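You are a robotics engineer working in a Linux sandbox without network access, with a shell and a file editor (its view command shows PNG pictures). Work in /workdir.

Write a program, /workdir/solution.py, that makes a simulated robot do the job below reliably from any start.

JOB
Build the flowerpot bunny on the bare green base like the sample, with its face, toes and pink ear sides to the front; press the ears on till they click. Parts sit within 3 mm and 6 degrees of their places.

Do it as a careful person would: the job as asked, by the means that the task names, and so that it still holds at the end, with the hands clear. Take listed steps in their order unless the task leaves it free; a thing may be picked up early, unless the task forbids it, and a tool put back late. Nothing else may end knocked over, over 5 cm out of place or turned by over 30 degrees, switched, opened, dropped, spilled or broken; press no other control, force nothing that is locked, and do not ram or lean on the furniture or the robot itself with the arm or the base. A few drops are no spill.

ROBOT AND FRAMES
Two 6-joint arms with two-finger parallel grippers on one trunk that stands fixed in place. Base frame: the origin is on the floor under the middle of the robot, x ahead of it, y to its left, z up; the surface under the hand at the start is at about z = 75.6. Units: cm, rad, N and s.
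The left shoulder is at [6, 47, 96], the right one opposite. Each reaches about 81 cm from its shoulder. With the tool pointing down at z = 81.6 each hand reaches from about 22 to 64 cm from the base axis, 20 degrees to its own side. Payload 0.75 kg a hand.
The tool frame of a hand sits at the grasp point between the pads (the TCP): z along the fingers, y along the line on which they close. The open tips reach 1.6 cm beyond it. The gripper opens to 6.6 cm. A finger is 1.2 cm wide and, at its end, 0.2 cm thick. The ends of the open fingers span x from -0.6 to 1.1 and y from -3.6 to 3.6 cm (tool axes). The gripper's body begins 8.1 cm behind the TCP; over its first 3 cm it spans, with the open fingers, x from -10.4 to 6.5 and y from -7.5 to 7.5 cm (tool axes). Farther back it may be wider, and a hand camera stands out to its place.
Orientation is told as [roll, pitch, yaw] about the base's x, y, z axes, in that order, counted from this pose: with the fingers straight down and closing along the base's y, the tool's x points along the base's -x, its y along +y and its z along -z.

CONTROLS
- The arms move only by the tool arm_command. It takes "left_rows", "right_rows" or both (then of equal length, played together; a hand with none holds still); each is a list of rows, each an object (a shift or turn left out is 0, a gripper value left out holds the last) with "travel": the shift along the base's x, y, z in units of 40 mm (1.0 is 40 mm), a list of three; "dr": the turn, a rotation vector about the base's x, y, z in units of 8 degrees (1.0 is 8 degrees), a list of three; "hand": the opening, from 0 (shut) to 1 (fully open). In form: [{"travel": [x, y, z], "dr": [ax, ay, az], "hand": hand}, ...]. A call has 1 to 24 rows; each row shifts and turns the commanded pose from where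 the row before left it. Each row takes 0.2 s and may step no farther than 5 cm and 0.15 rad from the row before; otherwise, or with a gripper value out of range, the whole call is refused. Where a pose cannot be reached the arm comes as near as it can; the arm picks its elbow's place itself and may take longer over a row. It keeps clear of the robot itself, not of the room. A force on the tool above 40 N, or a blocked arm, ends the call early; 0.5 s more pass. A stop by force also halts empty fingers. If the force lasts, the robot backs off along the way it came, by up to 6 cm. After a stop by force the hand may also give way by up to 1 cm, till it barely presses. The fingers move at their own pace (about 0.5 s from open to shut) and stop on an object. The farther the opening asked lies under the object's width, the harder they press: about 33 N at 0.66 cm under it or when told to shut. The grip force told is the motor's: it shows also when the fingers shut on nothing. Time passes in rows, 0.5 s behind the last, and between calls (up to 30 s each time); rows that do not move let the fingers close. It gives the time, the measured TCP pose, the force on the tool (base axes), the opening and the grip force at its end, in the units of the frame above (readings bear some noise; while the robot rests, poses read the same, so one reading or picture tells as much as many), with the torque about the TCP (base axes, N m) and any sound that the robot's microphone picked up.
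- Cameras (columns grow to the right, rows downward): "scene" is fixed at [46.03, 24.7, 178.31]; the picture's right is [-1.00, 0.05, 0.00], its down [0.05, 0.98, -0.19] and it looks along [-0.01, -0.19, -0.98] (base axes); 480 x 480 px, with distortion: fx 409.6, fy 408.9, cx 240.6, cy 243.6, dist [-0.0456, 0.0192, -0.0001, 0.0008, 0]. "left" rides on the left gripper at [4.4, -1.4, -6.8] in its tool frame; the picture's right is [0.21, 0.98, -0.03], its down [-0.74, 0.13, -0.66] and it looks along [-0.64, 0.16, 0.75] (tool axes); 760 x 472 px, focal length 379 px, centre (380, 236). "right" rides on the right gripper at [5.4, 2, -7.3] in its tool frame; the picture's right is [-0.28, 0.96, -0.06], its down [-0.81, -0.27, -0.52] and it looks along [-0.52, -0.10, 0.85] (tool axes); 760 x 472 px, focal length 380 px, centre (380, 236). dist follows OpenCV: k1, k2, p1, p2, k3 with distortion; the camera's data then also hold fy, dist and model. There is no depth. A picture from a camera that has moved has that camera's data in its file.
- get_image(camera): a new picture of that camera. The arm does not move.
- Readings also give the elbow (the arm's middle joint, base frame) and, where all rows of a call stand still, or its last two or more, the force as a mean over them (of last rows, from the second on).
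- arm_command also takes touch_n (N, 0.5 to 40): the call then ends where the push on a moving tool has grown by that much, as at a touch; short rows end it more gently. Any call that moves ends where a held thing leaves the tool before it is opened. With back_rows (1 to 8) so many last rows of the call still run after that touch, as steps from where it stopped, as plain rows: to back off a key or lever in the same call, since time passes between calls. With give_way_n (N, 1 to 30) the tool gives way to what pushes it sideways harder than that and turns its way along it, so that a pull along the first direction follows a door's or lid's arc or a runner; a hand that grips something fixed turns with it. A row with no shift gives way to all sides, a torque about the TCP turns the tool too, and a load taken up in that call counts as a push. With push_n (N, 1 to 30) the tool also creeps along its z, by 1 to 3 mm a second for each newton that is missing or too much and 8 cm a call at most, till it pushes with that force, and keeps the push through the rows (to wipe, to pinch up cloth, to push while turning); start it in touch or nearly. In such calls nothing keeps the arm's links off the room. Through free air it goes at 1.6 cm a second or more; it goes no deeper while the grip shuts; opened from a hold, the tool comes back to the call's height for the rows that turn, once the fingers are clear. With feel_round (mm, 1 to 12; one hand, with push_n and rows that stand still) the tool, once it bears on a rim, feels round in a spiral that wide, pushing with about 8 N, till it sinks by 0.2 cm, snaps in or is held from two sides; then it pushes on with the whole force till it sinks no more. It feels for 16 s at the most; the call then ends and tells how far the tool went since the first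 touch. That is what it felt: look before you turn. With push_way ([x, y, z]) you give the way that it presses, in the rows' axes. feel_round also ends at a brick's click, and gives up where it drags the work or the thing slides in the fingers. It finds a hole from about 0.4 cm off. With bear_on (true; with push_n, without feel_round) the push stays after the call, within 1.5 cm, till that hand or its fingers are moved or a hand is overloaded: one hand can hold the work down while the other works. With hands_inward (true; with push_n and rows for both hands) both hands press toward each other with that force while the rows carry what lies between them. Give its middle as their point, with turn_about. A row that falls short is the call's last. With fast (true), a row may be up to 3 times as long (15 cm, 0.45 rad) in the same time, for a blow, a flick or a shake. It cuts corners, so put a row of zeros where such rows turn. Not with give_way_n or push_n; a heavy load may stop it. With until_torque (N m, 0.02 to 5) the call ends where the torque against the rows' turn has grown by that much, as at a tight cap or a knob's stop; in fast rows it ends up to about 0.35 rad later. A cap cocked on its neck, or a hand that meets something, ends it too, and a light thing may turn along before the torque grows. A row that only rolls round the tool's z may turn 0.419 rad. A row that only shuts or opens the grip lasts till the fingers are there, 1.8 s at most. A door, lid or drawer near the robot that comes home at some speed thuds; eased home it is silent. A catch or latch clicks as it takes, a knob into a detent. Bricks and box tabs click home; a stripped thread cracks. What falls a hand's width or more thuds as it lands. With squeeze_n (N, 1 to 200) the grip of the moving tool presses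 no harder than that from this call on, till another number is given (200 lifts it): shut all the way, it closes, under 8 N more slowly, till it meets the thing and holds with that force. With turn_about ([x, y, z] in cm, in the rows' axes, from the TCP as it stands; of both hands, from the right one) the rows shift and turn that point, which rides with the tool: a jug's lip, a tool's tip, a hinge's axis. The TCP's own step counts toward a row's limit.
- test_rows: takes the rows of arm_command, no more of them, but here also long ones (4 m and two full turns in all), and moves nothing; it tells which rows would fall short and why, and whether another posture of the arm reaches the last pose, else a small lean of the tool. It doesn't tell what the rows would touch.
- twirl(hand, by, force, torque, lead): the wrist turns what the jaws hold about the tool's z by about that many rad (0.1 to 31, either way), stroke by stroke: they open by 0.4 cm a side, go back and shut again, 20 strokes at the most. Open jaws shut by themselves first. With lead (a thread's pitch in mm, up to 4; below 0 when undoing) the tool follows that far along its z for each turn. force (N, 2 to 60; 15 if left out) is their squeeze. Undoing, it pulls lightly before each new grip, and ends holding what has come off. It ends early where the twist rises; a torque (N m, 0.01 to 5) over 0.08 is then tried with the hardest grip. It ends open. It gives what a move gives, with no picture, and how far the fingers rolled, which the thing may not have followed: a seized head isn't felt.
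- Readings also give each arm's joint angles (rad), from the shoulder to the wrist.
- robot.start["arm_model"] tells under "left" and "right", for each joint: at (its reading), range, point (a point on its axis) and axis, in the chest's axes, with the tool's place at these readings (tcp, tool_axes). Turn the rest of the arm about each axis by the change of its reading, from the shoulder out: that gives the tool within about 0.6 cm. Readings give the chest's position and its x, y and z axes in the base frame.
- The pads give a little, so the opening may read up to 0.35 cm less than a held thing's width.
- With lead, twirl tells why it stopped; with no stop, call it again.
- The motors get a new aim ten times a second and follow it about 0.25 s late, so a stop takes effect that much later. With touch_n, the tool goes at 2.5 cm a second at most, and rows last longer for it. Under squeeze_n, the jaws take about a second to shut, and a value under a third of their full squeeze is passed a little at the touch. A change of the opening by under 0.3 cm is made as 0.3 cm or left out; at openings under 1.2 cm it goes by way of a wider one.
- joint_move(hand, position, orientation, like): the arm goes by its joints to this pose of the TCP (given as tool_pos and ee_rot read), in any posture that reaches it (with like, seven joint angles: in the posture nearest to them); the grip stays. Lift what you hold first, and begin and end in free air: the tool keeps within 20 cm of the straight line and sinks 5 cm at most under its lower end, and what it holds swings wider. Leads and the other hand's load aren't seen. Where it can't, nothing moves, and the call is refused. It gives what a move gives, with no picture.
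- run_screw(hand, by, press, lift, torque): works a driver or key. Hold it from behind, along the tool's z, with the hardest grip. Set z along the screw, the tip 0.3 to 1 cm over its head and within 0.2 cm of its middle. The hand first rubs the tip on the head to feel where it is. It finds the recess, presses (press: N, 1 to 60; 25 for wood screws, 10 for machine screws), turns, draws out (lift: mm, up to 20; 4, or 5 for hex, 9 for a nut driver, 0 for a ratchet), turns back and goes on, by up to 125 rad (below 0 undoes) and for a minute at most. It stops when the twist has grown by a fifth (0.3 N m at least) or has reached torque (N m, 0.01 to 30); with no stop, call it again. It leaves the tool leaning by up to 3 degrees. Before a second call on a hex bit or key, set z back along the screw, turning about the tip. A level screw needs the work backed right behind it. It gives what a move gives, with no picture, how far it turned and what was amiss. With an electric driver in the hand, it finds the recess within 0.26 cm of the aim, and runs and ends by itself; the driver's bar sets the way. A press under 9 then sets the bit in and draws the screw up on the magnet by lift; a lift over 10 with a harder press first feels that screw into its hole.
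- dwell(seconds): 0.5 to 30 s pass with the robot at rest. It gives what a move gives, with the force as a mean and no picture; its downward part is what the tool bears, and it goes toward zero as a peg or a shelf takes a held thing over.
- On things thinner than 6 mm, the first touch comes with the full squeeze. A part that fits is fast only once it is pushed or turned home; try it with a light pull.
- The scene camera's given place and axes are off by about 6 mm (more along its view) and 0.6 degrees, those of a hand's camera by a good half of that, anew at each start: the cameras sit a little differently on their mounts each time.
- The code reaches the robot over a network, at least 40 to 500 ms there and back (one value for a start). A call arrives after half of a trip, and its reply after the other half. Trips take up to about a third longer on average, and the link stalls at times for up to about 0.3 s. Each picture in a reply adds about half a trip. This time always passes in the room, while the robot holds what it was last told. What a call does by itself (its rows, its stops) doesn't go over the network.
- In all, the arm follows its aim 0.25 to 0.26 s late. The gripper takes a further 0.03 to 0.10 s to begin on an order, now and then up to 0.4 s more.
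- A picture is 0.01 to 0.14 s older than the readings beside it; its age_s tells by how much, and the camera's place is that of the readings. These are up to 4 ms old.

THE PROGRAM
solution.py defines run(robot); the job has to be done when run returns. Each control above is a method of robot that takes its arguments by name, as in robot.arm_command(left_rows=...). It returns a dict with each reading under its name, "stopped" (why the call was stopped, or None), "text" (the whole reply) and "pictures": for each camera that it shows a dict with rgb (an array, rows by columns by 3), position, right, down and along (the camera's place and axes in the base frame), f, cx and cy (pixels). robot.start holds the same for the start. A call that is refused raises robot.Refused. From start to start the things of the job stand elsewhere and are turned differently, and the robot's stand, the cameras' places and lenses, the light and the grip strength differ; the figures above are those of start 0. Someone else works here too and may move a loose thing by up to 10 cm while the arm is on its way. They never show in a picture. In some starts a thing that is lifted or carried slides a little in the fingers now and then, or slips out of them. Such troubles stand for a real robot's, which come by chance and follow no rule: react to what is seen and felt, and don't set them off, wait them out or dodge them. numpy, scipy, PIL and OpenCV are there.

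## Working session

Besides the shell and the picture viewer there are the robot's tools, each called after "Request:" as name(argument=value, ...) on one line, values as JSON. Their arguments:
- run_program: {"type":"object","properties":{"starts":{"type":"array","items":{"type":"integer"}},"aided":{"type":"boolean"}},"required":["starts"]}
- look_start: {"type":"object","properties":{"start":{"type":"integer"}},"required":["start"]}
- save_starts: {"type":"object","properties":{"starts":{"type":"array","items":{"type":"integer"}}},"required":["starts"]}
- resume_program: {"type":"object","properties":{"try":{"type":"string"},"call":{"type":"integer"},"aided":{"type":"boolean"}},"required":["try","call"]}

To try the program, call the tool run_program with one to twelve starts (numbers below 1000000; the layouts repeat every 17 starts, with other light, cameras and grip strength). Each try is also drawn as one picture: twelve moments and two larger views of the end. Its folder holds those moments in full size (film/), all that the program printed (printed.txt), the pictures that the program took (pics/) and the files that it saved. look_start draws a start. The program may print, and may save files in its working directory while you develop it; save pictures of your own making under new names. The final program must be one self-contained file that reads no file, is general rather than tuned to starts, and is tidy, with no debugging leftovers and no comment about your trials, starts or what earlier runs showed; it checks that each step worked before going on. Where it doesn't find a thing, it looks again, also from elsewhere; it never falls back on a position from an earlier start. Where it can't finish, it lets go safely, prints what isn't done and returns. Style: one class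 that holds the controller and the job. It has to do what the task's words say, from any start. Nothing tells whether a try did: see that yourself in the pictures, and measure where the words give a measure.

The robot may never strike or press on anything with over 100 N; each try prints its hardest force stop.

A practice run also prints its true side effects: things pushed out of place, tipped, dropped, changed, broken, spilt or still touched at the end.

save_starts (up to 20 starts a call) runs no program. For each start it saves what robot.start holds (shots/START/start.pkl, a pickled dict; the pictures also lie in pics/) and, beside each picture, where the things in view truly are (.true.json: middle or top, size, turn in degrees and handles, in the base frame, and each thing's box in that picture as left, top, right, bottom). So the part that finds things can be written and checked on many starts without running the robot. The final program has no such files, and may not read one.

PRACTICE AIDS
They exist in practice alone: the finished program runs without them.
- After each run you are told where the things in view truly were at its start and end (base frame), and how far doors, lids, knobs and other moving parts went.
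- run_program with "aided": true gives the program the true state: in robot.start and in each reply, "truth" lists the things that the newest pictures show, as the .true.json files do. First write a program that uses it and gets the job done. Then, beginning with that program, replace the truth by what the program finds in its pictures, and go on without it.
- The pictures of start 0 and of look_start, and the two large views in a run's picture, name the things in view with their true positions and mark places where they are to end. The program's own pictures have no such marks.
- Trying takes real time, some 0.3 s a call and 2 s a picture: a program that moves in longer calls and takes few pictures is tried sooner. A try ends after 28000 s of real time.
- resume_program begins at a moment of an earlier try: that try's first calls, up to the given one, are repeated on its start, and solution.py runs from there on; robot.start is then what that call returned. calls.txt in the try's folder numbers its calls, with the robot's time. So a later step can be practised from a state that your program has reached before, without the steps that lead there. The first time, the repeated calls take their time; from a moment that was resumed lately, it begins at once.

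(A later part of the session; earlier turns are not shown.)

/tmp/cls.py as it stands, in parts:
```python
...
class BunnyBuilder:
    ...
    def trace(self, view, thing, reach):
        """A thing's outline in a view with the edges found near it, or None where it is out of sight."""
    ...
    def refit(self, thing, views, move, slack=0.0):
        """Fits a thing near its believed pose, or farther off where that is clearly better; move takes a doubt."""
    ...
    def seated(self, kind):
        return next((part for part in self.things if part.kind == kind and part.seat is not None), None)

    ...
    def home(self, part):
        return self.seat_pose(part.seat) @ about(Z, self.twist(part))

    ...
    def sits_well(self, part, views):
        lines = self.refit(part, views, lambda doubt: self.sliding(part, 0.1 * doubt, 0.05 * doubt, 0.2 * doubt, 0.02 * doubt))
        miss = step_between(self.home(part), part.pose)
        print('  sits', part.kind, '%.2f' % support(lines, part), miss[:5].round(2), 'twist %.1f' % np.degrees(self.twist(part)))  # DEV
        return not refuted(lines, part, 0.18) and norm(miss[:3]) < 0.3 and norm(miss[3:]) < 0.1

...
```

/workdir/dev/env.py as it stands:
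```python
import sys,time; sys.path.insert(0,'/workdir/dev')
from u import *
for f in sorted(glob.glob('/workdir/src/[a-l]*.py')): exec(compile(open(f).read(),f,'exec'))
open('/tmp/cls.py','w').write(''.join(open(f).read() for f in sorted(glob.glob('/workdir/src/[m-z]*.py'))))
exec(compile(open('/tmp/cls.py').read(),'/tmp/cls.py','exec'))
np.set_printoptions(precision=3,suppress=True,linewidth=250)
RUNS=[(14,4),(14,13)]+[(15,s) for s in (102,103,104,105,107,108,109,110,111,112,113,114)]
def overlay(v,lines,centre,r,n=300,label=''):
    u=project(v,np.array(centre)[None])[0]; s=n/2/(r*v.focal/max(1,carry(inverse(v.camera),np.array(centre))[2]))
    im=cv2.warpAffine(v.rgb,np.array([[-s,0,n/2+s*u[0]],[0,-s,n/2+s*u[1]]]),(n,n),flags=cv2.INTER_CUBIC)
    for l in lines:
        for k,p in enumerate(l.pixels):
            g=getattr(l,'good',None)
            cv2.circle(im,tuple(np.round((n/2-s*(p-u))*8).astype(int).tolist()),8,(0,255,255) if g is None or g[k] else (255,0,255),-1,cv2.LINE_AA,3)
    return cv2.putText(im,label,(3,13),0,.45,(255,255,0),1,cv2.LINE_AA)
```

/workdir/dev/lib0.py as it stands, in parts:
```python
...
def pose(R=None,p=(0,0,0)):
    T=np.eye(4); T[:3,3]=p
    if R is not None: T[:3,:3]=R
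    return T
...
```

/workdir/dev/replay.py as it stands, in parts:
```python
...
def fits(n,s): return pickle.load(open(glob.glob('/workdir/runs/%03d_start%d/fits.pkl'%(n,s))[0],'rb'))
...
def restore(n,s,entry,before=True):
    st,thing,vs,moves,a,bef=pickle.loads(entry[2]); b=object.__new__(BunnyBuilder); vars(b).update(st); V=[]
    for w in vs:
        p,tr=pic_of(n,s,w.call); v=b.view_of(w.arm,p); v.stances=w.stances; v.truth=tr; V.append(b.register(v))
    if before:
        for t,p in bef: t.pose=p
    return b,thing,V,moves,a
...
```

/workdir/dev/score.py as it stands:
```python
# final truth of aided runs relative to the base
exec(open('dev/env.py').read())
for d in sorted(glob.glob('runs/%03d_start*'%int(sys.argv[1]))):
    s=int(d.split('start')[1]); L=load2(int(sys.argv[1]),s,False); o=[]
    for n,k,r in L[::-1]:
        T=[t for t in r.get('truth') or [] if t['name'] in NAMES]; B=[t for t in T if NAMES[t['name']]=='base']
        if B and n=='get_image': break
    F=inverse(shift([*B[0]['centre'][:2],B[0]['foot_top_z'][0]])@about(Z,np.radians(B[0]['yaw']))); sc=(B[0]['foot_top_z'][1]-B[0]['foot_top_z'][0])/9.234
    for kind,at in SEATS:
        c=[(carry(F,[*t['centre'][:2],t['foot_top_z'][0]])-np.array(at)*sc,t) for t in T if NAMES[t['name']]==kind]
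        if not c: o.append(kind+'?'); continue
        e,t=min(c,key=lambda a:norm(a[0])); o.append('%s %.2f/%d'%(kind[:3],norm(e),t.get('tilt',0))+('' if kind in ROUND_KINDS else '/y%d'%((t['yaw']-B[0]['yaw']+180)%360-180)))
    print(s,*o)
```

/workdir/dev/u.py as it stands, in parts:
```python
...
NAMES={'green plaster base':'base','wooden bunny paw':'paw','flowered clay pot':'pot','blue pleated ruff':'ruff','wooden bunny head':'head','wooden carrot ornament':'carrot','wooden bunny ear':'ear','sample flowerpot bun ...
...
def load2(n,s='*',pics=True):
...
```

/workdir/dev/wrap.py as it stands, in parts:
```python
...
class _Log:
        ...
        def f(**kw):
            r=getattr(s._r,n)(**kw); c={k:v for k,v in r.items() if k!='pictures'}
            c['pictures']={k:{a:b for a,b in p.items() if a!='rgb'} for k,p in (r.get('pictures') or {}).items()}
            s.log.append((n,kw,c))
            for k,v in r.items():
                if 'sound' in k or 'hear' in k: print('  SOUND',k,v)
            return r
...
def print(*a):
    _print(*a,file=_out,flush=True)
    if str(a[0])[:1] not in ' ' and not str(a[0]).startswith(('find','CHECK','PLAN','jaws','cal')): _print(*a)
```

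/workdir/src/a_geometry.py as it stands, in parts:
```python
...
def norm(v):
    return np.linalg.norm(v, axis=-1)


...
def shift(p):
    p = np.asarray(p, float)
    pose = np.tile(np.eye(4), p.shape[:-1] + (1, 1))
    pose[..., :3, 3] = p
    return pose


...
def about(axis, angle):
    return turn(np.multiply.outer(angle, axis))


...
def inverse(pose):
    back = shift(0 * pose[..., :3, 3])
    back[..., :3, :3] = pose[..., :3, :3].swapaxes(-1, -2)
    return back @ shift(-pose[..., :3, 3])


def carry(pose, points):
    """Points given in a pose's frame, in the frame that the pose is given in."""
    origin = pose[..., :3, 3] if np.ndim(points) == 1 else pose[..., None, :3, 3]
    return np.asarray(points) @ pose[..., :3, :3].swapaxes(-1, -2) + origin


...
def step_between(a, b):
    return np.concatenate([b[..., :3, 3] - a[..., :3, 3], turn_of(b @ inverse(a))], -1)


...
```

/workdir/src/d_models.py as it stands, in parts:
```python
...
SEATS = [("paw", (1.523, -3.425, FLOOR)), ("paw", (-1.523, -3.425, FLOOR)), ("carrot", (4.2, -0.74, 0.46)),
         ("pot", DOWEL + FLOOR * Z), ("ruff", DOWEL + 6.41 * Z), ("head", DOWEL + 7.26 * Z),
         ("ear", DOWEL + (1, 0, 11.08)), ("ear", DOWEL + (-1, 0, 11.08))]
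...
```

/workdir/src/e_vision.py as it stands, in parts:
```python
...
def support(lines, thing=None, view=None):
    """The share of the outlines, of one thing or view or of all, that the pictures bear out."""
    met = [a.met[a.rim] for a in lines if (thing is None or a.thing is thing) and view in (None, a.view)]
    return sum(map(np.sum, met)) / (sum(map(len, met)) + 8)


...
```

```bash
cd /workdir; cat > dev/trace.py <<'E'
# python3 dev/trace.py RUN kind START... : true pose of a kind relative to the base, whenever it changes
exec(open('/workdir/dev/env.py').read())
n=int(sys.argv[1]); kind=sys.argv[2]
for s in map(int,sys.argv[3:]):
    L=load2(n,s,False); last=None; print('start',s)
    c0=min(int(f.split('_')[-1][:-4]) for f in glob.glob('/workdir/runs/%03d_start%d/ck_*'%(n,s)))
    for i,(nm,k,r) in enumerate(L):
        if nm!='get_image': continue
        T=[t for t in r.get('truth') or [] if t['name'] in NAMES]; B=[t for t in T if NAMES[t['name']]=='base']
        if not B: continue
        F=inverse(shift([*B[0]['centre'][:2],B[0]['foot_top_z'][0]])@about(Z,np.radians(B[0]['yaw']))); sc=(B[0]['foot_top_z'][1]-B[0]['foot_top_z'][0])/9.234
        o=[]
        for t in T:
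            if NAMES[t['name']]==kind:
                e=min((carry(F,[*t['centre'][:2],t['foot_top_z'][0]])-np.array(at)*sc for kk,at in SEATS if kk==kind),key=norm)
                if norm(e)<1.5: o.append([*e.round(2),t.get('tilt',0),(t['yaw']-B[0]['yaw']+180)%360-180])
        o=np.array(o)
        if len(o) and (last is None or last.shape!=o.shape or (abs(o-last)>[.04,.04,.04,.9,1.5]).any()): print(' ',i+c0,*o.round(2),'base',B[0]['centre'][:2],B[0]['yaw']); last=o
E
python3 dev/trace.py 25 carrot 133 134 135 128 131; grep -n "CHECKP\|PLAN" runs/025_start135/out.txt | tr '\n' ' '
```

```text
start 133
  164 [  0.07  -0.05   1.44   0.   165.  ] base [46.6, -1.6] -90.0
  172 [ -0.03   0.35  -0.16   8.   166.  ] base [46.5, -1.6] -90.0
  249 [ -0.13   0.15  -0.06   5.   150.  ] base [46.5, -1.7] -90.0
  285 [ -0.13   0.25  -0.06   6.   151.  ] base [46.5, -1.7] -90.0
  318 [ -0.13   0.35  -0.06   6.   151.  ] base [46.5, -1.7] -90.0
  348 [ -0.1    0.26  -0.16   6.   151.  ] base [46.8, -1.5] -93.0
  483 [ -0.22   0.26   0.02   7.   151.  ] base [46.9, -1.5] -94.0
  487 [ -0.08   0.23  -0.16   6.   151.  ] base [46.9, -1.4] -94.0
  533 [ -0.18   0.25   0.03   7.   151.  ] base [46.9, -1.4] -94.0
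  549 [ -0.08   0.31  -0.16   6.   152.  ] base [46.9, -1.4] -95.0
  572 [ -0.19   0.18  -0.17   6.   151.  ] base [47.1, -1.4] -96.0
  578 [ -0.24   0.18  -0.17   6.   151.  ] base [47.3, -1.4] -99.0
  581 [ -0.09   0.19  -0.16   6.   151.  ] base [47.3, -1.3] -99.0
  587 [ -0.15   0.21  -0.16   6.   151.  ] base [47.5, -1.3] -101.0
  602 [ -0.2    0.22  -0.07   7.   151.  ] base [47.5, -1.3] -101.0
  614 [ -0.14   0.28  -0.16   6.   152.  ] base [47.5, -1.3] -102.0
  671 [ -0.19   0.29  -0.07   7.   152.  ] base [47.5, -1.3] -102.0
  674 [ -0.14   0.28  -0.16   6.   152.  ] base [47.5, -1.3] -102.0
  677 [ -0.19   0.29  -0.07   7.   152.  ] base [47.5, -1.3] -102.0
  683 [ -0.14   0.28  -0.06   7.   152.  ] base [47.5, -1.3] -102.0
  686 [ -0.14   0.28  -0.16   6.   152.  ] base [47.5, -1.3] -102.0
  692 [ -0.22   0.2    0.03   7.   152.  ] base [47.6, -1.3] -102.0
  698 [ -0.17   0.19  -0.07   7.   152.  ] base [47.6, -1.3] -102.0
  704 [ -0.22   0.2    0.03   7.   152.  ] base [47.6, -1.3] -102.0
  715 [ -0.04   0.13  -0.16   6.   151.  ] base [47.6, -1.3] -101.0
  867 [ -0.1    0.24  -0.07   7.   151.  ] base [47.6, -1.3] -101.0
  873 [ -0.04   0.13  -0.16   7.   151.  ] base [47.6, -1.3] -101.0
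  876 [ -0.04   0.13  -0.16   6.   151.  ] base [47.6, -1.3] -101.0
  879 [ -0.19   0.26   0.02   7.   151.  ] base [47.6, -1.3] -101.0
  888 [ -0.15   0.25   0.03   7.   151.  ] base [47.6, -1.3] -101.0
  894 [ -0.26   0.21   0.02   7.   152.  ] base [47.7, -1.4] -102.0
  906 [ -0.12   0.19  -0.16   7.   151.  ] base [47.7, -1.3] -102.0
start 134
  246 [  0.12   0.28  -0.08   9.   165.  ] base [46.4, 3.3] -71.0
  327 [  0.24   0.26  -0.08  11.   164.  ] base [46.4, 3.3] -70.0
  356 [  0.25   0.34  -0.08  10.   165.  ] base [46.4, 3.4] -71.0
  412 [  0.27   0.36  -0.08  11.   165.  ] base [46.4, 3.4] -70.0
  589 [   0.01   -0.08    0.02    0.   -109.  ] base [46.5, 3.4] -70.0
  590 [  -0.03   -0.17    0.02    0.   -109.  ] base [46.5, 3.4] -70.0
  592 [   0.01   -0.08    0.02    0.   -109.  ] base [46.5, 3.4] -70.0
  616 [   0.02   -0.      0.02    0.   -108.  ] base [46.5, 3.4] -71.0
  630 [  -0.09   -0.04    0.02    0.   -108.  ] base [46.5, 3.4] -70.0
start 135
  205 [  0.09   0.26  -0.06   5.   151.  ] base [46.2, 11.9] -85.0
  234 [  0.08   0.16  -0.06   6.   150.  ] base [46.3, 11.9] -85.0
  281 [  0.05   0.25  -0.06   6.   151.  ] base [46.3, 11.9] -86.0
  286 [  0.08   0.14  -0.06   6.   150.  ] base [46.4, 12.0] -86.0
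  290 [  0.05   0.22  -0.06   6.   151.  ] base [46.4, 12.0] -87.0
  295 [  0.08   0.14  -0.06   6.   150.  ] base [46.4, 12.0] -86.0
  299 [  0.09   0.21  -0.06   6.   151.  ] base [46.4, 12.0] -87.0
  315 [  0.04   0.12  -0.06   6.   150.  ] base [46.5, 12.0] -87.0
  319 [  0.09   0.11  -0.06   6.   150.  ] base [46.5, 12.0] -87.0
  327 [  0.14   0.19  -0.06   6.   151.  ] base [46.8, 12.1] -92.0
  358 [  0.05   0.16  -0.06   6.   151.  ] base [46.9, 12.1] -93.0
  498 [  0.05   0.26  -0.06   6.   151.  ] base [46.9, 12.1] -93.0
  511 [  0.1    0.27   0.04   6.   151.  ] base [46.9, 12.2] -93.0
  514 [  0.09   0.2   -0.06   6.   151.  ] base [46.9, 12.2] -92.0
  521 [  0.14   0.19  -0.06   6.   151.  ] base [46.9, 12.2] -92.0
start 128
  204 [ -0.1    0.05  -0.05   1.   151.  ] base [48.1, -3.9] -89.0
  207 [ -0.11  -0.05   0.05   0.   151.  ] base [48.1, -3.9] -89.0
  255 [ -0.1    0.05   0.05   0.   151.  ] base [48.2, -4.0] -89.0
  286 [ -0.11  -0.05   0.05   0.   151.  ] base [48.3, -4.0] -89.0
  336 [ -0.09   0.02   0.05   0.   151.  ] base [48.4, -4.1] -90.0
start 131
  277 [ -0.1   -0.01  -0.06   0.   -89.  ] base [51.2, 12.2] 88.0
  308 [  0.    -0.11  -0.06   0.   -89.  ] base [51.0, 12.0] 88.0
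  374 [ -0.1   -0.11  -0.06   0.   -89.  ] base [51.0, 12.0] 88.0
1:CHECKPOINT 0 t 0.0 28:CHECKPOINT 70 t 185.0 29:PLAN 0 paw left 0.03 44:CHECKPOINT 81 t 214.6 66:CHECKPOINT 104 t 259.3 67:PLAN 0 paw left 1.73 88:CHECKPOINT 122 t 301.2 89:PLAN 1 paw left 0.56 122:CHECKPOINT 156 t 378.4 123:PLAN 2 carrot left 3.11 141:CHECKPOINT 175 t 421.7 142:PLAN 2 carrot left 1.22 173:CHECKPOINT 206 t 483.1 174:PLAN 3 pot left 0.24 205:CHECKPOINT 235 t 540.2 206:PLAN 4 ruff right 1.92 223:CHECKPOINT 253 t 578.4 224:PLAN 4 ruff left 0.03 301:CHECKPOINT 328 t 717.0 302:PLAN 5 head left 0.06 333:CHECKPOINT 359 t 779.2 334:PLAN 6 ear left 0.15 429:CHECKPOINT 436 t 896.9 430:PLAN 7 ear right 1.85 447:CHECKPOINT 454 t 930.5 448:PLAN 7 ear left 0.4 496:CHECKPOINT 499 t 1013.0 497:PLAN in seat head 1.5 0.3 519:CHECKPOINT 522 t 1056.6 
```

```bash
cd /workdir; cat src/n_seeing.py; for r in 20 21 22; do python3 dev/score.py $r | cut -c1-52; done; grep -h -B4 "seated carrot" runs/02[25]*/out.txt | grep "home\|down" | paste - - | cut -c1-150
```

```text
    # ------------------------------------------------------------ seeing

    def view_of(self, arm, picture):
        reading = joints_for(arm.plain, camera_pose(picture) @ inverse(arm.bracket))
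        view = Record(arm=arm, rgb=np.ascontiguousarray(picture["rgb"], np.uint8), focal=picture["f"],
                      centre=np.array([picture["cx"], picture["cy"]]) - 0.5, reading=reading, rims={},
                      stances=[(a, reading if a is arm else a.q - a.error[:6], a.width) for a in self.arms])
        return self.register(view)

    def register(self, view):
        """Works out from the calibration where the camera and the hands stood for a view."""
        view.camera = camera_at(view.arm, view.reading, view.arm.error)
        view.tools = {a.name: tool_at(a, q + a.error[:6]) for a, q, _ in view.stances}
        view.blockers = [b for a, q, width in view.stances for b in arm_blockers(a, q + a.error[:6], width)]
        view.free = free_pixels(view)
        return view

    def snap(self, arm):
        return self.view_of(arm, self.robot.get_image(camera=arm.name)["pictures"][arm.name])

    def place_of(self, thing, view=None):
        """A thing's pose in the room; that of a held thing is kept relative to the tool."""
        if thing.hand is None:
            return thing.pose
        return (view.tools[thing.hand.name] if view else thing.hand.tool) @ thing.pose

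    def solid(self, thing, view=None):
        return SHAPES[thing.kind], self.place_of(thing, view) @ np.diag([self.scale] * 3 + [1])

    def trace(self, view, thing, reach):
        """A thing's outline in a view with the edges found near it, or None where it is out of sight."""
        shape, pose = self.solid(thing, view)
        if (abs(project(view, pose[:3, 3]) - view.centre) > view.centre + 500).any():
            return None
        others = [(*self.solid(other, view), 0.0) for other in self.things if other is not thing]
        line = outline(view, shape, pose, view.blockers + others)
        if len(line.points) < 6:
            return None
        line.offsets, line.worth, line.polarity = edges_near(view, line, reach)
        slope, local = line.slope @ pose[:3, :3] / self.scale, (line.points - pose[:3, 3]) @ pose[:3, :3] / self.scale
        line.by_pose, line.by_scale = np.c_[slope, np.cross(local, slope)], (local * slope).sum(1)
        line.by_camera = -np.c_[line.slope, np.cross(line.points - view.camera[:3, 3], line.slope)]
        line.thing = thing
        return line

    def fit(self, views, moves, reaches=(8, 3), calibration=None, slack=0.0):
        """Fits things to views. Each move (things, pivot, spreads) lets some things move together.

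        With calibration, a square root of the covariance of the arms' errors, these and the
        things' common scale are fitted too. The slack is how far the last view's camera may stand
        from its reading. Returns the outlines with how well each point is met.
        """
        things = list({id(thing): thing for group, _, _ in moves for thing in group}.values())
        ways = [np.hstack([leeway(self.place_of(thing), pivot, spreads) * any(t is thing for t in group)
                           for group, pivot, spreads in moves]) for thing in things]
        own = 6 * len(moves) + 3
        shared = own + (0 if calibration is None else 1 + 2 * ERRORS)
        total = np.zeros(shared + 7 * len(views))
        views = [Record(**vars(view)) for view in views]
        lines = []
        for reach in reaches:
            lines, blocks = [], []
            for index, view in enumerate(views):
                mine = slice(shared + 7 * index, shared + 7 * index + 7)
                steady = camera_at(view.arm, view.reading, view.arm.error + 1e-5 * np.eye(ERRORS + 1, ERRORS))
                give = slack * (view is views[-1])
                view.camera = shift(give * total[own - 3:own]) @ nudge(steady[-1], total[mine][:6] * VIEW_NOISE[:6])
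                for thing, way in zip(things, ways):
                    line = self.trace(view, thing, reach)
                    if line:
                        block = np.zeros((len(line.points), len(total)))
                        block[:, :own] = np.c_[line.by_pose @ way, give * line.by_camera[:, :3]]
                        block[:, mine] = np.c_[line.by_camera, line.polarity[:, 0]] * VIEW_NOISE
                        if calibration is not None:
                            block[:, own] = SIZE_SPREAD * line.by_scale
                            block[:, own + 1:shared] = (line.by_camera @ step_between(steady[-1], steady[:-1]).T / 1e-5
                                                        @ np.split(calibration, 2)[int(view.arm.side < 0)])
                        line.offsets -= block[:, mine][:, 6:] * total[mine][6]
                        line.view = index
                        line.block, line.v = block, view  # DEV
                        lines.append(line)
                        blocks.append(block)
            if not lines:
                break
            design = np.vstack(blocks)
            offsets, worth = np.vstack([a.offsets for a in lines]), np.vstack([a.worth for a in lines])
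            step = np.zeros(len(total))
            if reach > 4:
                some = slice(None, None, 1 + len(design) // 900)
                trials = self.random.normal(size=(40, own)) * np.linspace(0, 1.2, 40)[:, None]
                widths = np.geomspace(np.tile([reach / 2, reach / 4], 20), 0.8, 10)
                step[:own] = settle(design[some, :own], offsets[some], worth[some], total[:own], trials, widths)[0]
            widths = np.geomspace(min(reach / 2, 1.5), 0.7, 5)
            step, match, _ = settle(design, offsets, worth, total, step[None], widths)
            for line, met in zip(lines, np.split(match.max(1), np.cumsum([len(a.points) for a in lines]))):
                line.met = met
            total += step
            for thing, way in zip(things, ways):
                thing.pose = thing.pose @ nudge(np.eye(4), way @ step[:own - 3])
            if calibration is not None:
                self.scale *= 1 + SIZE_SPREAD * step[own]
                amend(self.arms, calibration @ step[own + 1:shared])
        self.total = total  # DEV
        return lines

104 paw 0.13/0/y0 paw 0.11/0/y0 car 0.03/0 pot 0.12/
105 paw 0.09/0/y0 paw 0.10/0/y-1 car 0.08/0 pot 0.12
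110 paw 0.16/0/y0 paw 0.13/0/y2 car 0.32/6 pot 0.14/
113 paw 0.10/0/y0 paw 0.11/0/y0 car 0.13/0 pot 0.09/
119 paw 0.06/0/y0 paw 0.10/0/y0 car 15.27/84 pot 13.
120 paw 0.14/0/y0 paw 0.10/0/y-1 car 0.09/0 pot 0.16
121 paw 0.12/0/y0 paw 0.17/0/y0 car 0.08/0 pot 0.13/
122 paw 0.11/0/y0 paw 0.10/0/y0 car 0.09/0 pot 0.14/
123 paw 0.13/0/y0 paw 0.16/0/y-1 car 0.09/0 pot 0.15
124 paw 0.11/0/y0 paw 0.06/0/y0 car 0.09/0 pot 0.07/
119 paw 0.10/0/y0 paw 0.06/0/y0 car 0.07/0 pot 21.54
122 paw 0.13/0/y0 paw 0.14/0/y0 car 0.06/0 pot 0.10/
125 paw 0.08/0/y0 paw 0.07/0/y0 car 0.05/0 pot 0.07/
126 paw 0.12/0/y-1 paw 0.12/0/y-1 car 0.04/0 pot 0.1
127 paw 0.13/0/y0 paw 0.14/0/y0 car 0.11/0 pot 0.15/
129 paw 0.10/0/y0 paw 0.10/0/y0 car 0.06/0 pot 0.16/
  down [ 0.05  0.05 -0.71] [8.7, 5.0, -4.6]	  home [ 0.23  0.24 -0.01] [8.3, 6.2, -2.8]
  down [-0.03 -0.   -0.6 ] [-8.7, -3.8, 1.1]	  home [ 0.1   0.06 -0.02] [-6.1, -4.5, 7.0]
  down [-0.05  0.   -0.69] [-4.8, -2.4, 1.8]	  home [ 0.08  0.05 -0.02] [6.1, 2.0, -2.2]
  down [-0.    0.15 -0.62] [8.3, 3.6, -2.8]	  home [ 0.04  0.21 -0.03] [-10.3, -4.4, 5.1]
  down [ 0.09 -0.09 -0.78] [0.0, 1.4, 1.8]	  home [ 0.11 -0.09  0.06] [5.4, -8.5, -2.5]
  down [-0.03  0.01 -0.68] [4.1, 8.5, -3.7]	  home [0.11 0.02 0.08] [-3.5, -7.2, 7.3]
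  down [ 0.07 -0.08 -0.63] [0.8, 0.5, -2.0]	  home [ 0.22  0.16 -0.03] [4.0, 6.6, -0.5]
  down [-0.06  0.08 -0.7 ] [3.9, 2.9, -4.9]	  home [0.1  0.25 0.03] [-5.4, -5.0, 7.4]
  down [-0.02 -0.08 -0.83] [-8.5, 3.9, 2.1]	  home [ 0.06 -0.11 -0.11] [7.9, -2.9, -1.2]
  down [-0.08 -0.14 -0.67] [6.1, 7.7, -5.1]	  home [ 0.27  0.09 -0.04] [4.1, 7.1, -2.9]
  down [-0.01  0.12 -0.81] [-3.7, -6.6, 2.1]	  home [0.24 0.16 0.06] [-2.7, -2.5, 5.0]
  down [-0.03 -0.   -0.7 ] [4.1, -10.4, -2.9]	  home [ 0.15 -0.09 -0.03] [-6.9, 10.2, 5.6]
  down [ 0.04  0.03 -0.57] [8.4, 5.4, -2.7]	  home [ 0.06  0.19 -0.03] [4.5, 2.7, 5.5]
  down [ 0.07  0.01 -0.63] [-3.3, 3.8, 2.8]	  home [ 0.25 -0.04 -0.03] [2.5, -6.3, -1.3]
  down [ 0.01  0.14 -0.67] [7.9, 5.1, -3.6]	  home [ 0.08  0.1  -0.01] [7.1, 4.7, -2.3]
  down [ 0.01  0.1  -0.65] [-3.7, -0.7, 1.9]	  home [ 0.05  0.04 -0.09] [-2.9, -2.0, 2.8]
```

```bash
cd /workdir; cat > /tmp/a.py <<'E'
exec(open('/workdir/dev/env.py').read()); exec(open('/workdir/dev/replay.py').read())
import builtins,io,contextlib
for n,s in [(25,s) for s in (128,129,131,133,134,135,136,143)]:
    F=[e for e in fits(n,s) if e[1]=='seated']
    for e in F:
        st,thing,*_=pickle.loads(e[2])
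        if thing.kind!='carrot' and e is not F[-1]: continue
        b,t,V,moves,a=restore(n,s,e,False); part=b.seated('carrot'); before=part.pose
        tr=[x.get('tilt',0) for x in V[0].truth+V[1].truth if NAMES.get(x['name'])=='carrot'][:1]
        with contextlib.redirect_stdout(io.StringIO()): b.sits_well(part,V)
        m=step_between(b.home(part),part.pose); o=['%.1f'%np.degrees(norm(m[3:5]))]
        for sp,ti in ((0.02,0.06),(0.04,0.1)):
            part.pose=before
            L=b.refit(part,V,lambda d:([part],part.pose@shift(.5*Z),d*np.array([sp,sp,0.1,ti,ti,0])))
            m=step_between(b.home(part),part.pose); o.append('| %.1f %.2f sup %.2f %.2f n %d'%(np.degrees(norm(m[3:5])),norm(m[:3]),support(L,part,0),support(L,part,1),sum(len(l.points) for l in L)))
        print(s,e[0],thing.kind,tr,*o)
E
OMP_NUM_THREADS=1 python3 /tmp/a.py
```

```text
128 205 carrot [1] 0.2 | 0.7 0.04 sup 0.41 0.64 n 87 | 0.7 0.04 sup 0.41 0.64 n 87
128 444 paw [0] 0.1 | 0.3 0.05 sup 0.48 0.61 n 130 | 0.3 0.04 sup 0.47 0.61 n 130
129 324 carrot [1] 0.5 | 0.3 0.06 sup 0.59 0.42 n 84 | 0.4 0.05 sup 0.60 0.41 n 82
129 600 paw [0] 0.2 | 0.3 0.08 sup 0.57 0.70 n 108 | 0.3 0.08 sup 0.58 0.71 n 109
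131 278 carrot [0] 0.2 | 0.4 0.04 sup 0.63 0.58 n 108 | 0.4 0.04 sup 0.63 0.58 n 108
131 537 paw [0] 0.3 | 0.5 0.07 sup 0.63 0.45 n 85 | 0.5 0.07 sup 0.63 0.45 n 85
133 173 carrot [8] 7.3 | 6.8 0.06 sup 0.50 0.51 n 111 | 7.0 0.09 sup 0.51 0.49 n 117
133 250 carrot [5] 1.6 | 2.9 0.07 sup 0.53 0.59 n 87 | 3.1 0.06 sup 0.54 0.60 n 87
133 907 ear [7] 5.5 | 5.5 0.08 sup 0.24 0.57 n 61 | 5.6 0.07 sup 0.22 0.58 n 60
134 247 carrot [9] 8.2 | 7.3 0.04 sup 0.54 0.62 n 138 | 7.7 0.06 sup 0.52 0.63 n 135
134 590 carrot [0] 0.2 | 0.0 0.05 sup 0.51 0.68 n 112 | 0.1 0.05 sup 0.51 0.68 n 112
134 637 paw [0] 0.1 | 0.2 0.07 sup 0.40 0.62 n 125 | 0.2 0.07 sup 0.40 0.62 n 125
135 206 carrot [5] 2.1 | 4.9 0.04 sup 0.00 0.54 n 55 | 5.2 0.03 sup 0.00 0.54 n 55
135 529 paw [6] 3.4 | 3.9 0.04 sup 0.58 0.41 n 118 | 4.2 0.05 sup 0.58 0.41 n 117
136 300 carrot [0] 0.2 | 1.0 0.05 sup 0.49 0.53 n 110 | 1.0 0.05 sup 0.49 0.54 n 110
136 553 paw [0] 0.3 | 0.7 0.07 sup 0.71 0.52 n 160 | 0.7 0.07 sup 0.71 0.52 n 161
143 206 carrot [1] 0.2 | 0.2 0.02 sup 0.64 0.71 n 134 | 0.2 0.03 sup 0.64 0.70 n 134
143 474 paw [0] 0.0 | 0.1 0.03 sup 0.57 0.68 n 129 | 0.1 0.03 sup 0.57 0.68 n 129
```

```bash
cd /workdir; sed -n '380,$p' runs/025_start133/out.txt | grep -v "travel\|review\|front\|creep\| held \|viewpoint" | cut -c1-150 | head -190
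```

```text
  433 confirm ear support [0.37] all 0.37 moved [-0.04  0.12  0.05] [ 0.7 -0.3  2.6]
  437 confirm ear support [0.34] all 0.34 moved [-0.03  0.03  0.03] [-0.3  0.   3.3]
  at [ 0.05 -0.07 -0.13]
  width 0.85 0.9383387616965287
Setback: the left arm has no free way
CHECKPOINT 444 t 675.0
  sits carrot 0.41 [ 0.1   0.1   0.04 -0.    0.02] twist 163.8
  sits paw 0.57 [0.04 0.03 0.   0.   0.  ] twist -1.7
  sits paw 0.57 [-0.02  0.03  0.01 -0.    0.  ] twist -1.6
CHECKPOINT 464 t 712.6
PLAN 7 ear right 1.74
  468 confirm base support [0.64] all 0.51 moved [0.01 0.04 0.04] [-0.   0.1  0.3]
  473 sight ear support [0.48, 0.38] all 0.54 moved [-0.06 -0.01  0.05] [0.5 0.  0.6]
  offset [-0.08 -0.05  2.27] [-0.05 -0.16  2.28] [-1.6 -0.  -2.6]
  477 sight ear support [0.49, 0.39] all 0.52 moved [-0.01  0.    0.01] [-0.6  0.2 -0.9]
  offset [ 0.07 -0.06  1.43] [0.09 0.   1.4 ] [ 0.2 -0.4  2.6]
  down [ 0.34 -0.15 -0.08] [-6.3, 7.1, 5.3]
  484 sight ear support [0.46, 0.42] all 0.52 moved [-0.01 -0.01  0.02] [ 0.   0.2 -0.2]
  offset [ 0.34 -0.15  0.68] [ 0.07 -0.06  0.67] [-0.8 -1.1  2.4]
  488 sight ear support [0.5, 0.49] all 0.54 moved [-0.01  0.    0.01] [0.3 0.1 0.4]
  offset [ 0.07 -0.12  1.31] [ 0.17 -0.23  1.35] [0.2 0.7 2. ]
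  down [ 0.12 -0.05 -0.62] [-9.9, 7.5, 1.9]
  495 sight ear support [0.44, 0.42] all 0.54 moved [-0.01 -0.    0.01] [-0.   0.3 -0.3]
  offset [ 0.12 -0.05  0.15] [0.05 0.01 0.15] [ 0.2 -0.5  2.5]
  BEAR 0 [-0.042  0.005  0.   ] [ 0.036 -0.01   0.068] [-5.0, 5.5, -1.0]
  498 sight ear support [0.48, 0.45] all 0.55 moved [-0.   -0.    0.01] [ 0.1  0.2 -0. ]
  offset [ 0.09 -0.    0.22] [ 0.07 -0.01  0.21] [ 0.  -0.6  3.2]
  BEAR 0 [-0.093  0.012  0.   ] [ 0.036 -0.01   0.068] [-5.8, 5.3, -0.8]
  501 sight ear support [0.49, 0.45] all 0.55 moved [-0.   -0.    0.01] [ 0.   0.2 -0.1]
  offset [ 0.07 -0.01  0.21] [ 0.07 -0.01  0.21] [ 0.  -0.5  3.2]
  BEAR 0 [-0.143  0.019  0.   ] [ 0.036 -0.02   0.068] [0.7, -0.6, -0.3]
  504 sight ear support [0.48, 0.45] all 0.55 moved [-0.   -0.    0.01] [ 0.   0.2 -0. ]
  offset [ 0.07 -0.02  0.21] [ 0.07 -0.01  0.21] [ 0.1 -0.6  3.3]
  BEAR 0 [-0.195  0.026  0.   ] [ 0.036 -0.02   0.068] [0.2, 1.1, -0.4]
  507 sight ear support [0.48, 0.45] all 0.55 moved [-0.   -0.    0.01] [ 0.   0.2 -0. ]
  offset [ 0.07 -0.01  0.21] [ 0.07 -0.01  0.21] [ 0.  -0.6  3.2]
  BEAR 0 [-0.245  0.033  0.   ] [-0.075 -0.099  0.111] [-1.4, -0.4, 1.0]
  510 sight ear support [0.48, 0.42] all 0.54 moved [-0.   -0.    0.02] [-0.1  0.2 -0.3]
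  offset [-0.04 -0.09  0.25] [ 0.01 -0.02  0.19] [-1.1  0.5  3.3]
  BEAR 0 [-0.294  0.037  0.   ] [-0.067 -0.111  0.121] [5.8, -4.4, 2.2]
  513 sight ear support [0.47, 0.42] all 0.54 moved [-0.01 -0.    0.01] [ 0.   0.2 -0.2]
  offset [ 0.01 -0.03  0.2 ] [ 0.01 -0.02  0.2 ] [-1.2  0.3  3.2]
  BEAR 0 [-0.34   0.041  0.   ] [-0.261 -0.028  0.083] [-2.1, 1.2, -0.9]
  516 sight ear support [0.48, 0.43] all 0.54 moved [-0.01  0.    0.02] [ 0.1  0.3 -0. ]
  offset [-0.18  0.06  0.17] [-0.05 -0.    0.18] [-0.7  1.9  1.4]
  BEAR 4 [-0.34   0.041  0.   ] [-0.233 -0.042 -0.045] [-5.0, 4.9, 6.6]
  519 sight ear support [0.48, 0.41] all 0.54 moved [-0.01 -0.01  0.01] [0.3 0.3 0.2]
  offset [-0.02 -0.02  0.05] [-0.04 -0.01  0.12] [ 0.2  0.6 -3.7]
  BEAR 0 [-0.34   0.041  0.   ] [-0.181  0.03  -0.096] [5.1, -4.1, 0.8]
  522 sight ear support [0.44, 0.36] all 0.54 moved [-0.02 -0.01  0.03] [-0.   0.4 -0.3]
  offset [0.02 0.06 0.07] [-0.03  0.01  0.02] [-0.2 -0.2 -3.5]
  BEAR 0 [-0.287  0.038  0.   ] [-0.17   0.029 -0.097] [-0.1, 0.2, -0.3]
  525 sight ear support [0.43, 0.34] all 0.54 moved [-0.01 -0.    0.02] [ 0.   0.5 -0.2]
  offset [-0.02  0.01  0.02] [-0.02  0.01  0.01] [-0.1 -0.2 -3.7]
  BEAR 0 [-0.232  0.034  0.   ] [-0.145  0.033 -0.078] [1.0, -0.9, -1.4]
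  528 sight ear support [0.43, 0.34] all 0.54 moved [-0.01 -0.01  0.02] [ 0.   0.5 -0.2]
  offset [0.   0.01 0.03] [-0.04  0.01  0.01] [-0.2 -0.2 -3.6]
  BEAR 0 [-0.178  0.03   0.   ] [-0.134  0.021 -0.078] [0.0, 0.2, -0.9]
  531 sight ear support [0.44, 0.36] all 0.54 moved [-0.01 -0.01  0.02] [ 0.   0.4 -0.2]
  offset [-0.03 -0.01  0.01] [-0.04  0.    0.01] [-0.3 -0.3 -3.6]
  BEAR 0 [-0.124  0.026  0.   ] [-0.045 -0.009 -0.077] [8.3, -5.5, 3.1]
  534 sight ear support [0.46, 0.36] all 0.54 moved [-0.01 -0.01  0.02] [ 0.   0.3 -0.3]
  offset [ 0.05 -0.03  0.01] [-0.03  0.    0.02] [-0.3 -0.4 -3.5]
  BEAR 0 [-0.07   0.023  0.   ] [-0.023 -0.01  -0.077] [8.7, -5.6, 2.7]
  537 sight ear support [0.45, 0.38] all 0.54 moved [-0.01 -0.01  0.02] [ 0.   0.3 -0.3]
  offset [-0.   -0.    0.02] [-0.02  0.    0.02] [-0.2 -0.3 -3.3]
  BEAR 0 [-0.019  0.019  0.   ] [-0.023 -0.01  -0.077] [7.3, -5.4, 2.2]
  BEAR 7 [-0.019  0.019  0.   ] [-0.042 -0.027 -0.115] [1.7, -0.4, 12.2]
  BEAR 10 [-0.019  0.019  0.   ] [-0.102 -0.011 -0.145] [-3.0, 1.8, 14.7]
  BEAR 13 [-0.019  0.019  0.   ] [-0.077 -0.013 -0.165] [2.0, -1.4, 18.2]
  BEAR 16 [-0.019  0.019  0.   ] [-0.115  0.026 -0.185] [-5.8, 5.1, 20.3]
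  BEAR 20 [-0.019  0.019  0.   ] [-0.094  0.077 -0.408] [-1.5, 0.1, 22.9]
  BEAR 24 [-0.019  0.019  0.   ] [-0.149  0.414 -1.535] [4.8, -4.4, 23.4]
  BEAR 0 [-0.  0.  0.] [0.009 0.045 0.051] [0.0, 0.6, 1.8]
  home [-0.14  0.47 -1.38] [0.0, 0.6, 1.8]
  550 seated ear support [0.47, 0.44] all 0.51 moved [-0.07 -0.03  0.02] [-0.4 -0.2 -0.8]
  sits ear 0.47 [ 0.02  0.03  0.05 -0.    0.  ] twist -1.2
CHECKPOINT 550 t 796.7
PLAN in seat ear -1.2 0.39
  552 confirm base support [0.65] all 0.51 moved [ 0.06  0.05 -0.02] [-0. -0.  0.]
  554 confirm base support [0.0] all 0.45 moved [0.15 0.11 0.03] [ 0.4 -0.8  0.3]
  558 confirm base support [0.0] all 0.38 moved [-0.08 -0.05 -0.02] [-0.1  0.4 -0. ]
  at [ 0.07 -0.12 -0.02]
  width 0.85 0.9383387616965287
  564 sight ear support [0.44, 0.47] all 0.53 moved [-0.01 -0.01  0.02] [0.2 0.2 0.2]
  offset [ 0.03 -0.04  0.06] [-0.04 -0.    0.01] [-0.3 -0.4 -2.8]
  BEAR 0 [ 0.046 -0.001  0.   ] [ 0.002 -0.     0.148] [-9.2, 6.7, -0.9]
  567 sight ear support [0.48, 0.52] all 0.55 moved [ 0.01 -0.    0.02] [-0.   0.2 -0.1]
  offset [-0.04 -0.    0.16] [0.02 0.01 0.02] [-0.5 -0.4 -3.5]
  BEAR 0 [ 0.1   -0.001  0.   ] [-0.004 -0.001  0.198] [-8.6, 6.5, -1.2]
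  570 sight ear support [0.47, 0.5] all 0.56 moved [-0.   -0.    0.02] [ 0.   0.3 -0.1]
  offset [0.02 0.01 0.07] [0.01 0.01 0.02] [-0.3 -0.5 -3.5]
  BEAR 0 [ 0.153 -0.001  0.   ] [ 0.044 -0.036  0.228] [-4.7, 3.1, 0.3]
  573 sight ear support [0.46, 0.44] all 0.54 moved [-0.   -0.01  0.03] [-0.2  0.6 -0.4]
  offset [ 0.06 -0.02  0.05] [-0.03 -0.01  0.01] [-0.2 -0.4 -4. ]
  BEAR 0 [0.213 0.    0.   ] [ 0.053 -0.037  0.219] [-5.5, 3.3, -0.5]
  576 sight ear support [0.46, 0.41] all 0.54 moved [-0.01 -0.01  0.02] [-0.1  0.4 -0.4]
  offset [-0.02 -0.01 -0.  ] [-0.04 -0.    0.  ] [-0.3 -0.3 -3.5]
  BEAR 0 [0.267 0.002 0.   ] [ 0.299 -0.042  0.247] [2.3, -1.1, 0.7]
  579 sight ear support [0.46, 0.44] all 0.54 moved [-0.01 -0.01  0.02] [-0.   0.4 -0.3]
  offset [ 0.21 -0.01  0.03] [0.   0.02 0.01] [-0.5 -0.4 -3.3]
  BEAR 0 [0.318 0.004 0.   ] [ 0.313 -0.019  0.237] [-3.0, 1.7, -0.4]
  582 sight ear support [0.45, 0.45] all 0.53 moved [-0.01 -0.    0.02] [-0.   0.5 -0.3]
  offset [ 0.02  0.04 -0.  ] [0.   0.02 0.01] [-0.3 -0.5 -3.8]
  BEAR 0 [0.376 0.007 0.   ] [ 0.313 -0.019  0.237] [-1.8, 2.0, -0.3]
  585 sight ear support [0.45, 0.45] all 0.53 moved [-0.01 -0.    0.02] [ 0.   0.5 -0.2]
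  offset [0.   0.02 0.01] [0.   0.02 0.01] [-0.3 -0.5 -3.7]
  BEAR 0 [0.433 0.009 0.   ] [ 0.433 -0.047  0.127] [5.4, -3.3, 1.1]
  588 sight ear support [0.47, 0.45] all 0.54 moved [ 0.01 -0.01 -0.01] [-0.2  0.3 -0.4]
  offset [ 0.12 -0.01 -0.1 ] [-0.01 -0.01  0.01] [-0.4 -0.5 -3.8]
  BEAR 0 [0.49  0.013 0.   ] [ 0.433 -0.047  0.117] [3.5, -2.4, 0.4]
  591 sight ear support [0.46, 0.46] all 0.54 moved [-0.01 -0.01  0.01] [ 0.   0.2 -0.2]
  offset [-0.01 -0.01  0.  ] [-0.01 -0.01  0.01] [-0.4 -0.5 -3.9]
  BEAR 0 [0.549 0.017 0.   ] [0.474 0.001 0.023] [-0.1, 0.0, -1.2]
  594 sight ear support [0.47, 0.44] all 0.53 moved [-0.01 -0.    0.  ] [-0.4  0.4 -0.6]
  offset [ 0.03  0.04 -0.08] [-0.01  0.01  0.01] [-0.1 -0.6 -3.4]
  BEAR 0 [0.601 0.022 0.   ] [0.474 0.001 0.023] [-0.5, -0.4, -0.6]
  597 sight ear support [0.47, 0.47] all 0.54 moved [-0.01 -0.    0.02] [-0.   0.3 -0.2]
  offset [-0.01  0.01  0.01] [-0.01  0.01  0.01] [-0.3 -0.6 -3.5]
  BEAR 0 [0.654 0.026 0.   ] [0.474 0.001 0.033] [-6.7, 5.5, -1.3]
  600 sight ear support [0.47, 0.45] all 0.54 moved [-0.01 -0.    0.02] [-0.2  0.4 -0.4]
  offset [-0.01  0.01  0.02] [-0.    0.01  0.01] [-0.2 -0.6 -3.4]
  BEAR 0 [0.706 0.031 0.   ] [ 0.497 -0.011  0.063] [-1.6, 1.1, -0.7]
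  603 sight ear support [0.47, 0.44] all 0.54 moved [-0.01 -0.01  0.02] [ 0.   0.4 -0.3]
  offset [ 0.02 -0.    0.04] [-0.01  0.01  0.01] [-0.3 -0.5 -3.5]
  BEAR 0 [0.758 0.036 0.   ] [ 0.51  -0.023  0.063] [-1.1, -0.1, -1.0]
  BEAR 7 [0.758 0.036 0.   ] [ 0.569 -0.054 -0.038] [-8.8, 9.5, 9.9]
  BEAR 10 [0.758 0.036 0.   ] [ 0.627 -0.079 -0.038] [-2.7, 3.8, 15.5]
  BEAR 13 [0.758 0.036 0.   ] [ 0.617 -0.074 -0.057] [-4.1, 4.8, 19.8]
  BEAR 16 [0.758 0.036 0.   ] [ 0.617 -0.084 -0.067] [-2.1, 3.0, 21.6]
  BEAR 20 [0.758 0.036 0.   ] [ 0.531  0.021 -0.726] [-8.3, 5.7, 20.8]
  BEAR 0 [0. 0. 0.] [-0.009  0.015  0.148] [-8.2, 6.5, -0.8]
  home [ 0.01  0.06 -0.63] [-8.2, 6.5, -0.8]
  615 seated ear support [0.5, 0.42] all 0.50 moved [0.12 0.23 0.06] [ 0.  -0.6 -1.4]
  sits ear 0.49 [ 0.08 -0.06 -0.04  0.01 -0.01] twist -1.6
Setback: the ear does not click
CHECKPOINT 615 t 843.6
  sits ear 0.51 [-0.01  0.01  0.    0.    0.  ] twist -3.2
  sits carrot 0.57 [ 0.09  0.08  0.1  -0.01  0.06] twist 165.3
  sits paw 0.58 [ 0.04 -0.03  0.04 -0.    0.01] twist -0.5
  sits paw 0.56 [ 0.05 -0.01  0.03 -0.01  0.  ] twist -0.5
CHECKPOINT 660 t 919.1
PLAN in seat ear -3.2 0.43
  662 confirm base support [0.49] all 0.54 moved [ 0.02  0.   -0.  ] [ 0.1 -0.1  0.2]
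  664 confirm base support [0.0] all 0.40 moved [-0.02  0.14  0.03] [ 0.1  0.  -0.1]
  667 confirm base support [0.0] all 0.37 moved [ 0.02  0.   -0.01] [ 0.3 -0.1 -0.1]
  at [-0.01  0.06  0.01]
  width 0.85 0.9383387616965287
  672 sight ear support [0.44, 0.37] all 0.54 moved [-0.02 -0.02  0.01] [0.3 0.1 0.2]
  offset [ 0.07  0.01 -0.  ] [-0.04  0.    0.02] [-0.3 -0.5 -2.6]
  BEAR 0 [ 0.044 -0.001  0.   ] [-0.043  0.039 -0.021] [-2.3, 1.9, -1.4]
  675 sight ear support [0.44, 0.4] all 0.55 moved [-0. -0. -0.] [-0.4  0.2 -0.3]
  offset [-0.09  0.04 -0.  ] [-0.02  0.    0.04] [-0.1 -0.5 -3.3]
  BEAR 0 [ 0.096 -0.002  0.   ] [ 0.016  0.026 -0.011] [-0.5, 0.5, -0.6]
  678 sight ear support [0.45, 0.43] all 0.56 moved [-0.01 -0.01  0.01] [-0.1  0.1 -0.2]
  offset [ 0.03 -0.01  0.05] [-0.01  0.01  0.03] [-0.1 -0.6 -2.8]
  BEAR 0 [ 0.142 -0.003  0.   ] [ 0.016  0.026 -0.001] [1.5, -0.9, -1.0]
  681 sight ear support [0.46, 0.42] all 0.55 moved [-0.01 -0.    0.02] [ 0.   0.1 -0.1]
  offset [-0.01  0.01  0.04] [-0.02  0.02  0.04] [-0.1 -0.6 -2.6]
  BEAR 0 [ 0.186 -0.005  0.   ] [ 0.017  0.015 -0.001] [0.6, -1.3, -0.5]
  684 sight ear support [0.44, 0.41] all 0.55 moved [-0.01 -0.    0.01] [-0.2  0.1 -0.2]
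  offset [-0.02  0.01  0.04] [-0.01  0.01  0.04] [-0.1 -0.7 -2.7]
  BEAR 0 [ 0.232 -0.006  0.   ] [ 0.016  0.026 -0.001] [-4.6, 3.7, -0.8]
  687 sight ear support [0.43, 0.41] all 0.55 moved [-0.01 -0.    0.01] [-0.2  0.1 -0.3]
  offset [-0.01  0.02  0.04] [-0.01  0.02  0.04] [-0.1 -0.7 -2.6]
  BEAR 0 [ 0.275 -0.007  0.   ] [ 0.016  0.026 -0.001] [-5.9, 3.6, -0.2]
  690 sight ear support [0.44, 0.41] all 0.55 moved [-0.01 -0.    0.01] [-0.2  0.1 -0.3]
  offset [-0.01  0.02  0.04] [-0.01  0.02  0.04] [-0.1 -0.7 -2.3]
  BEAR 0 [ 0.315 -0.008  0.   ] [ 0.061 -0.003  0.02 ] [-1.1, 1.1, 0.3]
  693 sight ear support [0.44, 0.4] all 0.55 moved [-0.   -0.    0.02] [-0.3  0.1 -0.3]
  offset [ 0.03 -0.01  0.06] [-0.03  0.02  0.02] [-0.  -0.7 -2.2]
  BEAR 0 [ 0.354 -0.009  0.   ] [ 0.069  0.019 -0.   ] [-4.5, 2.5, -0.7]
  696 sight ear support [0.43, 0.38] all 0.55 moved [-0.01 -0.    0.01] [-0.1  0.2 -0.1]
  offset [-0.02  0.04  0.  ] [-0.02  0.02 -0.  ] [-0.1 -0.6 -2.2]
  BEAR 0 [ 0.393 -0.01   0.   ] [ 0.068  0.018 -0.032] [-6.7, 4.6, -0.4]
  699 sight ear support [0.44, 0.36] all 0.54 moved [-0.01 -0.    0.01] [-0.1  0.2 -0.2]
  offset [-0.02  0.02 -0.03] [-0.03  0.03 -0.01] [ 0.  -0.7 -2.3]
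  BEAR 0 [ 0.433 -0.012  0.   ] [ 0.078  0.018 -0.032] [-6.9, 4.0, 0.1]
  702 sight ear support [0.43, 0.37] all 0.54 moved [-0.01 -0.    0.01] [-0.2  0.2 -0.3]
  offset [-0.02  0.03 -0.01] [-0.02  0.03 -0.  ] [-0.  -0.7 -2.3]
  BEAR 4 [ 0.433 -0.012  0.   ] [ 0.105 -0.014 -0.052] [-7.9, 7.0, 8.4]
  705 sight ear support [0.43, 0.35] all 0.54 moved [-0.01 -0.01  0.01] [ 0.   0.2 -0.2]
  offset [ 0.01 -0.   -0.02] [-0.02  0.02 -0.01] [ 0.1 -0.6 -2.7]
  BEAR 7 [ 0.433 -0.012  0.   ] [ 0.098 -0.039 -0.049] [-5.3, 4.9, 12.4]
  BEAR 10 [ 0.433 -0.012  0.   ] [ 0.136 -0.065 -0.066] [-6.9, 4.8, 15.4]
  BEAR 13 [ 0.433 -0.012  0.   ] [ 0.115 -0.1   -0.085] [-8.7, 6.7, 18.2]
  BEAR 16 [ 0.433 -0.012  0.   ] [ 0.109 -0.103 -0.096] [-4.3, 4.5, 22.2]
  BEAR 20 [ 0.433 -0.012  0.   ] [ 0.049  0.04  -0.516] [-1.3, 0.0, 22.3]
  BEAR 0 [ 0. -0.  0.] [-0.032  0.03   0.05 ] [-1.2, 1.4, 1.0]
  home [-0.11  0.11 -0.42] [-1.2, 1.4, 1.0]
```

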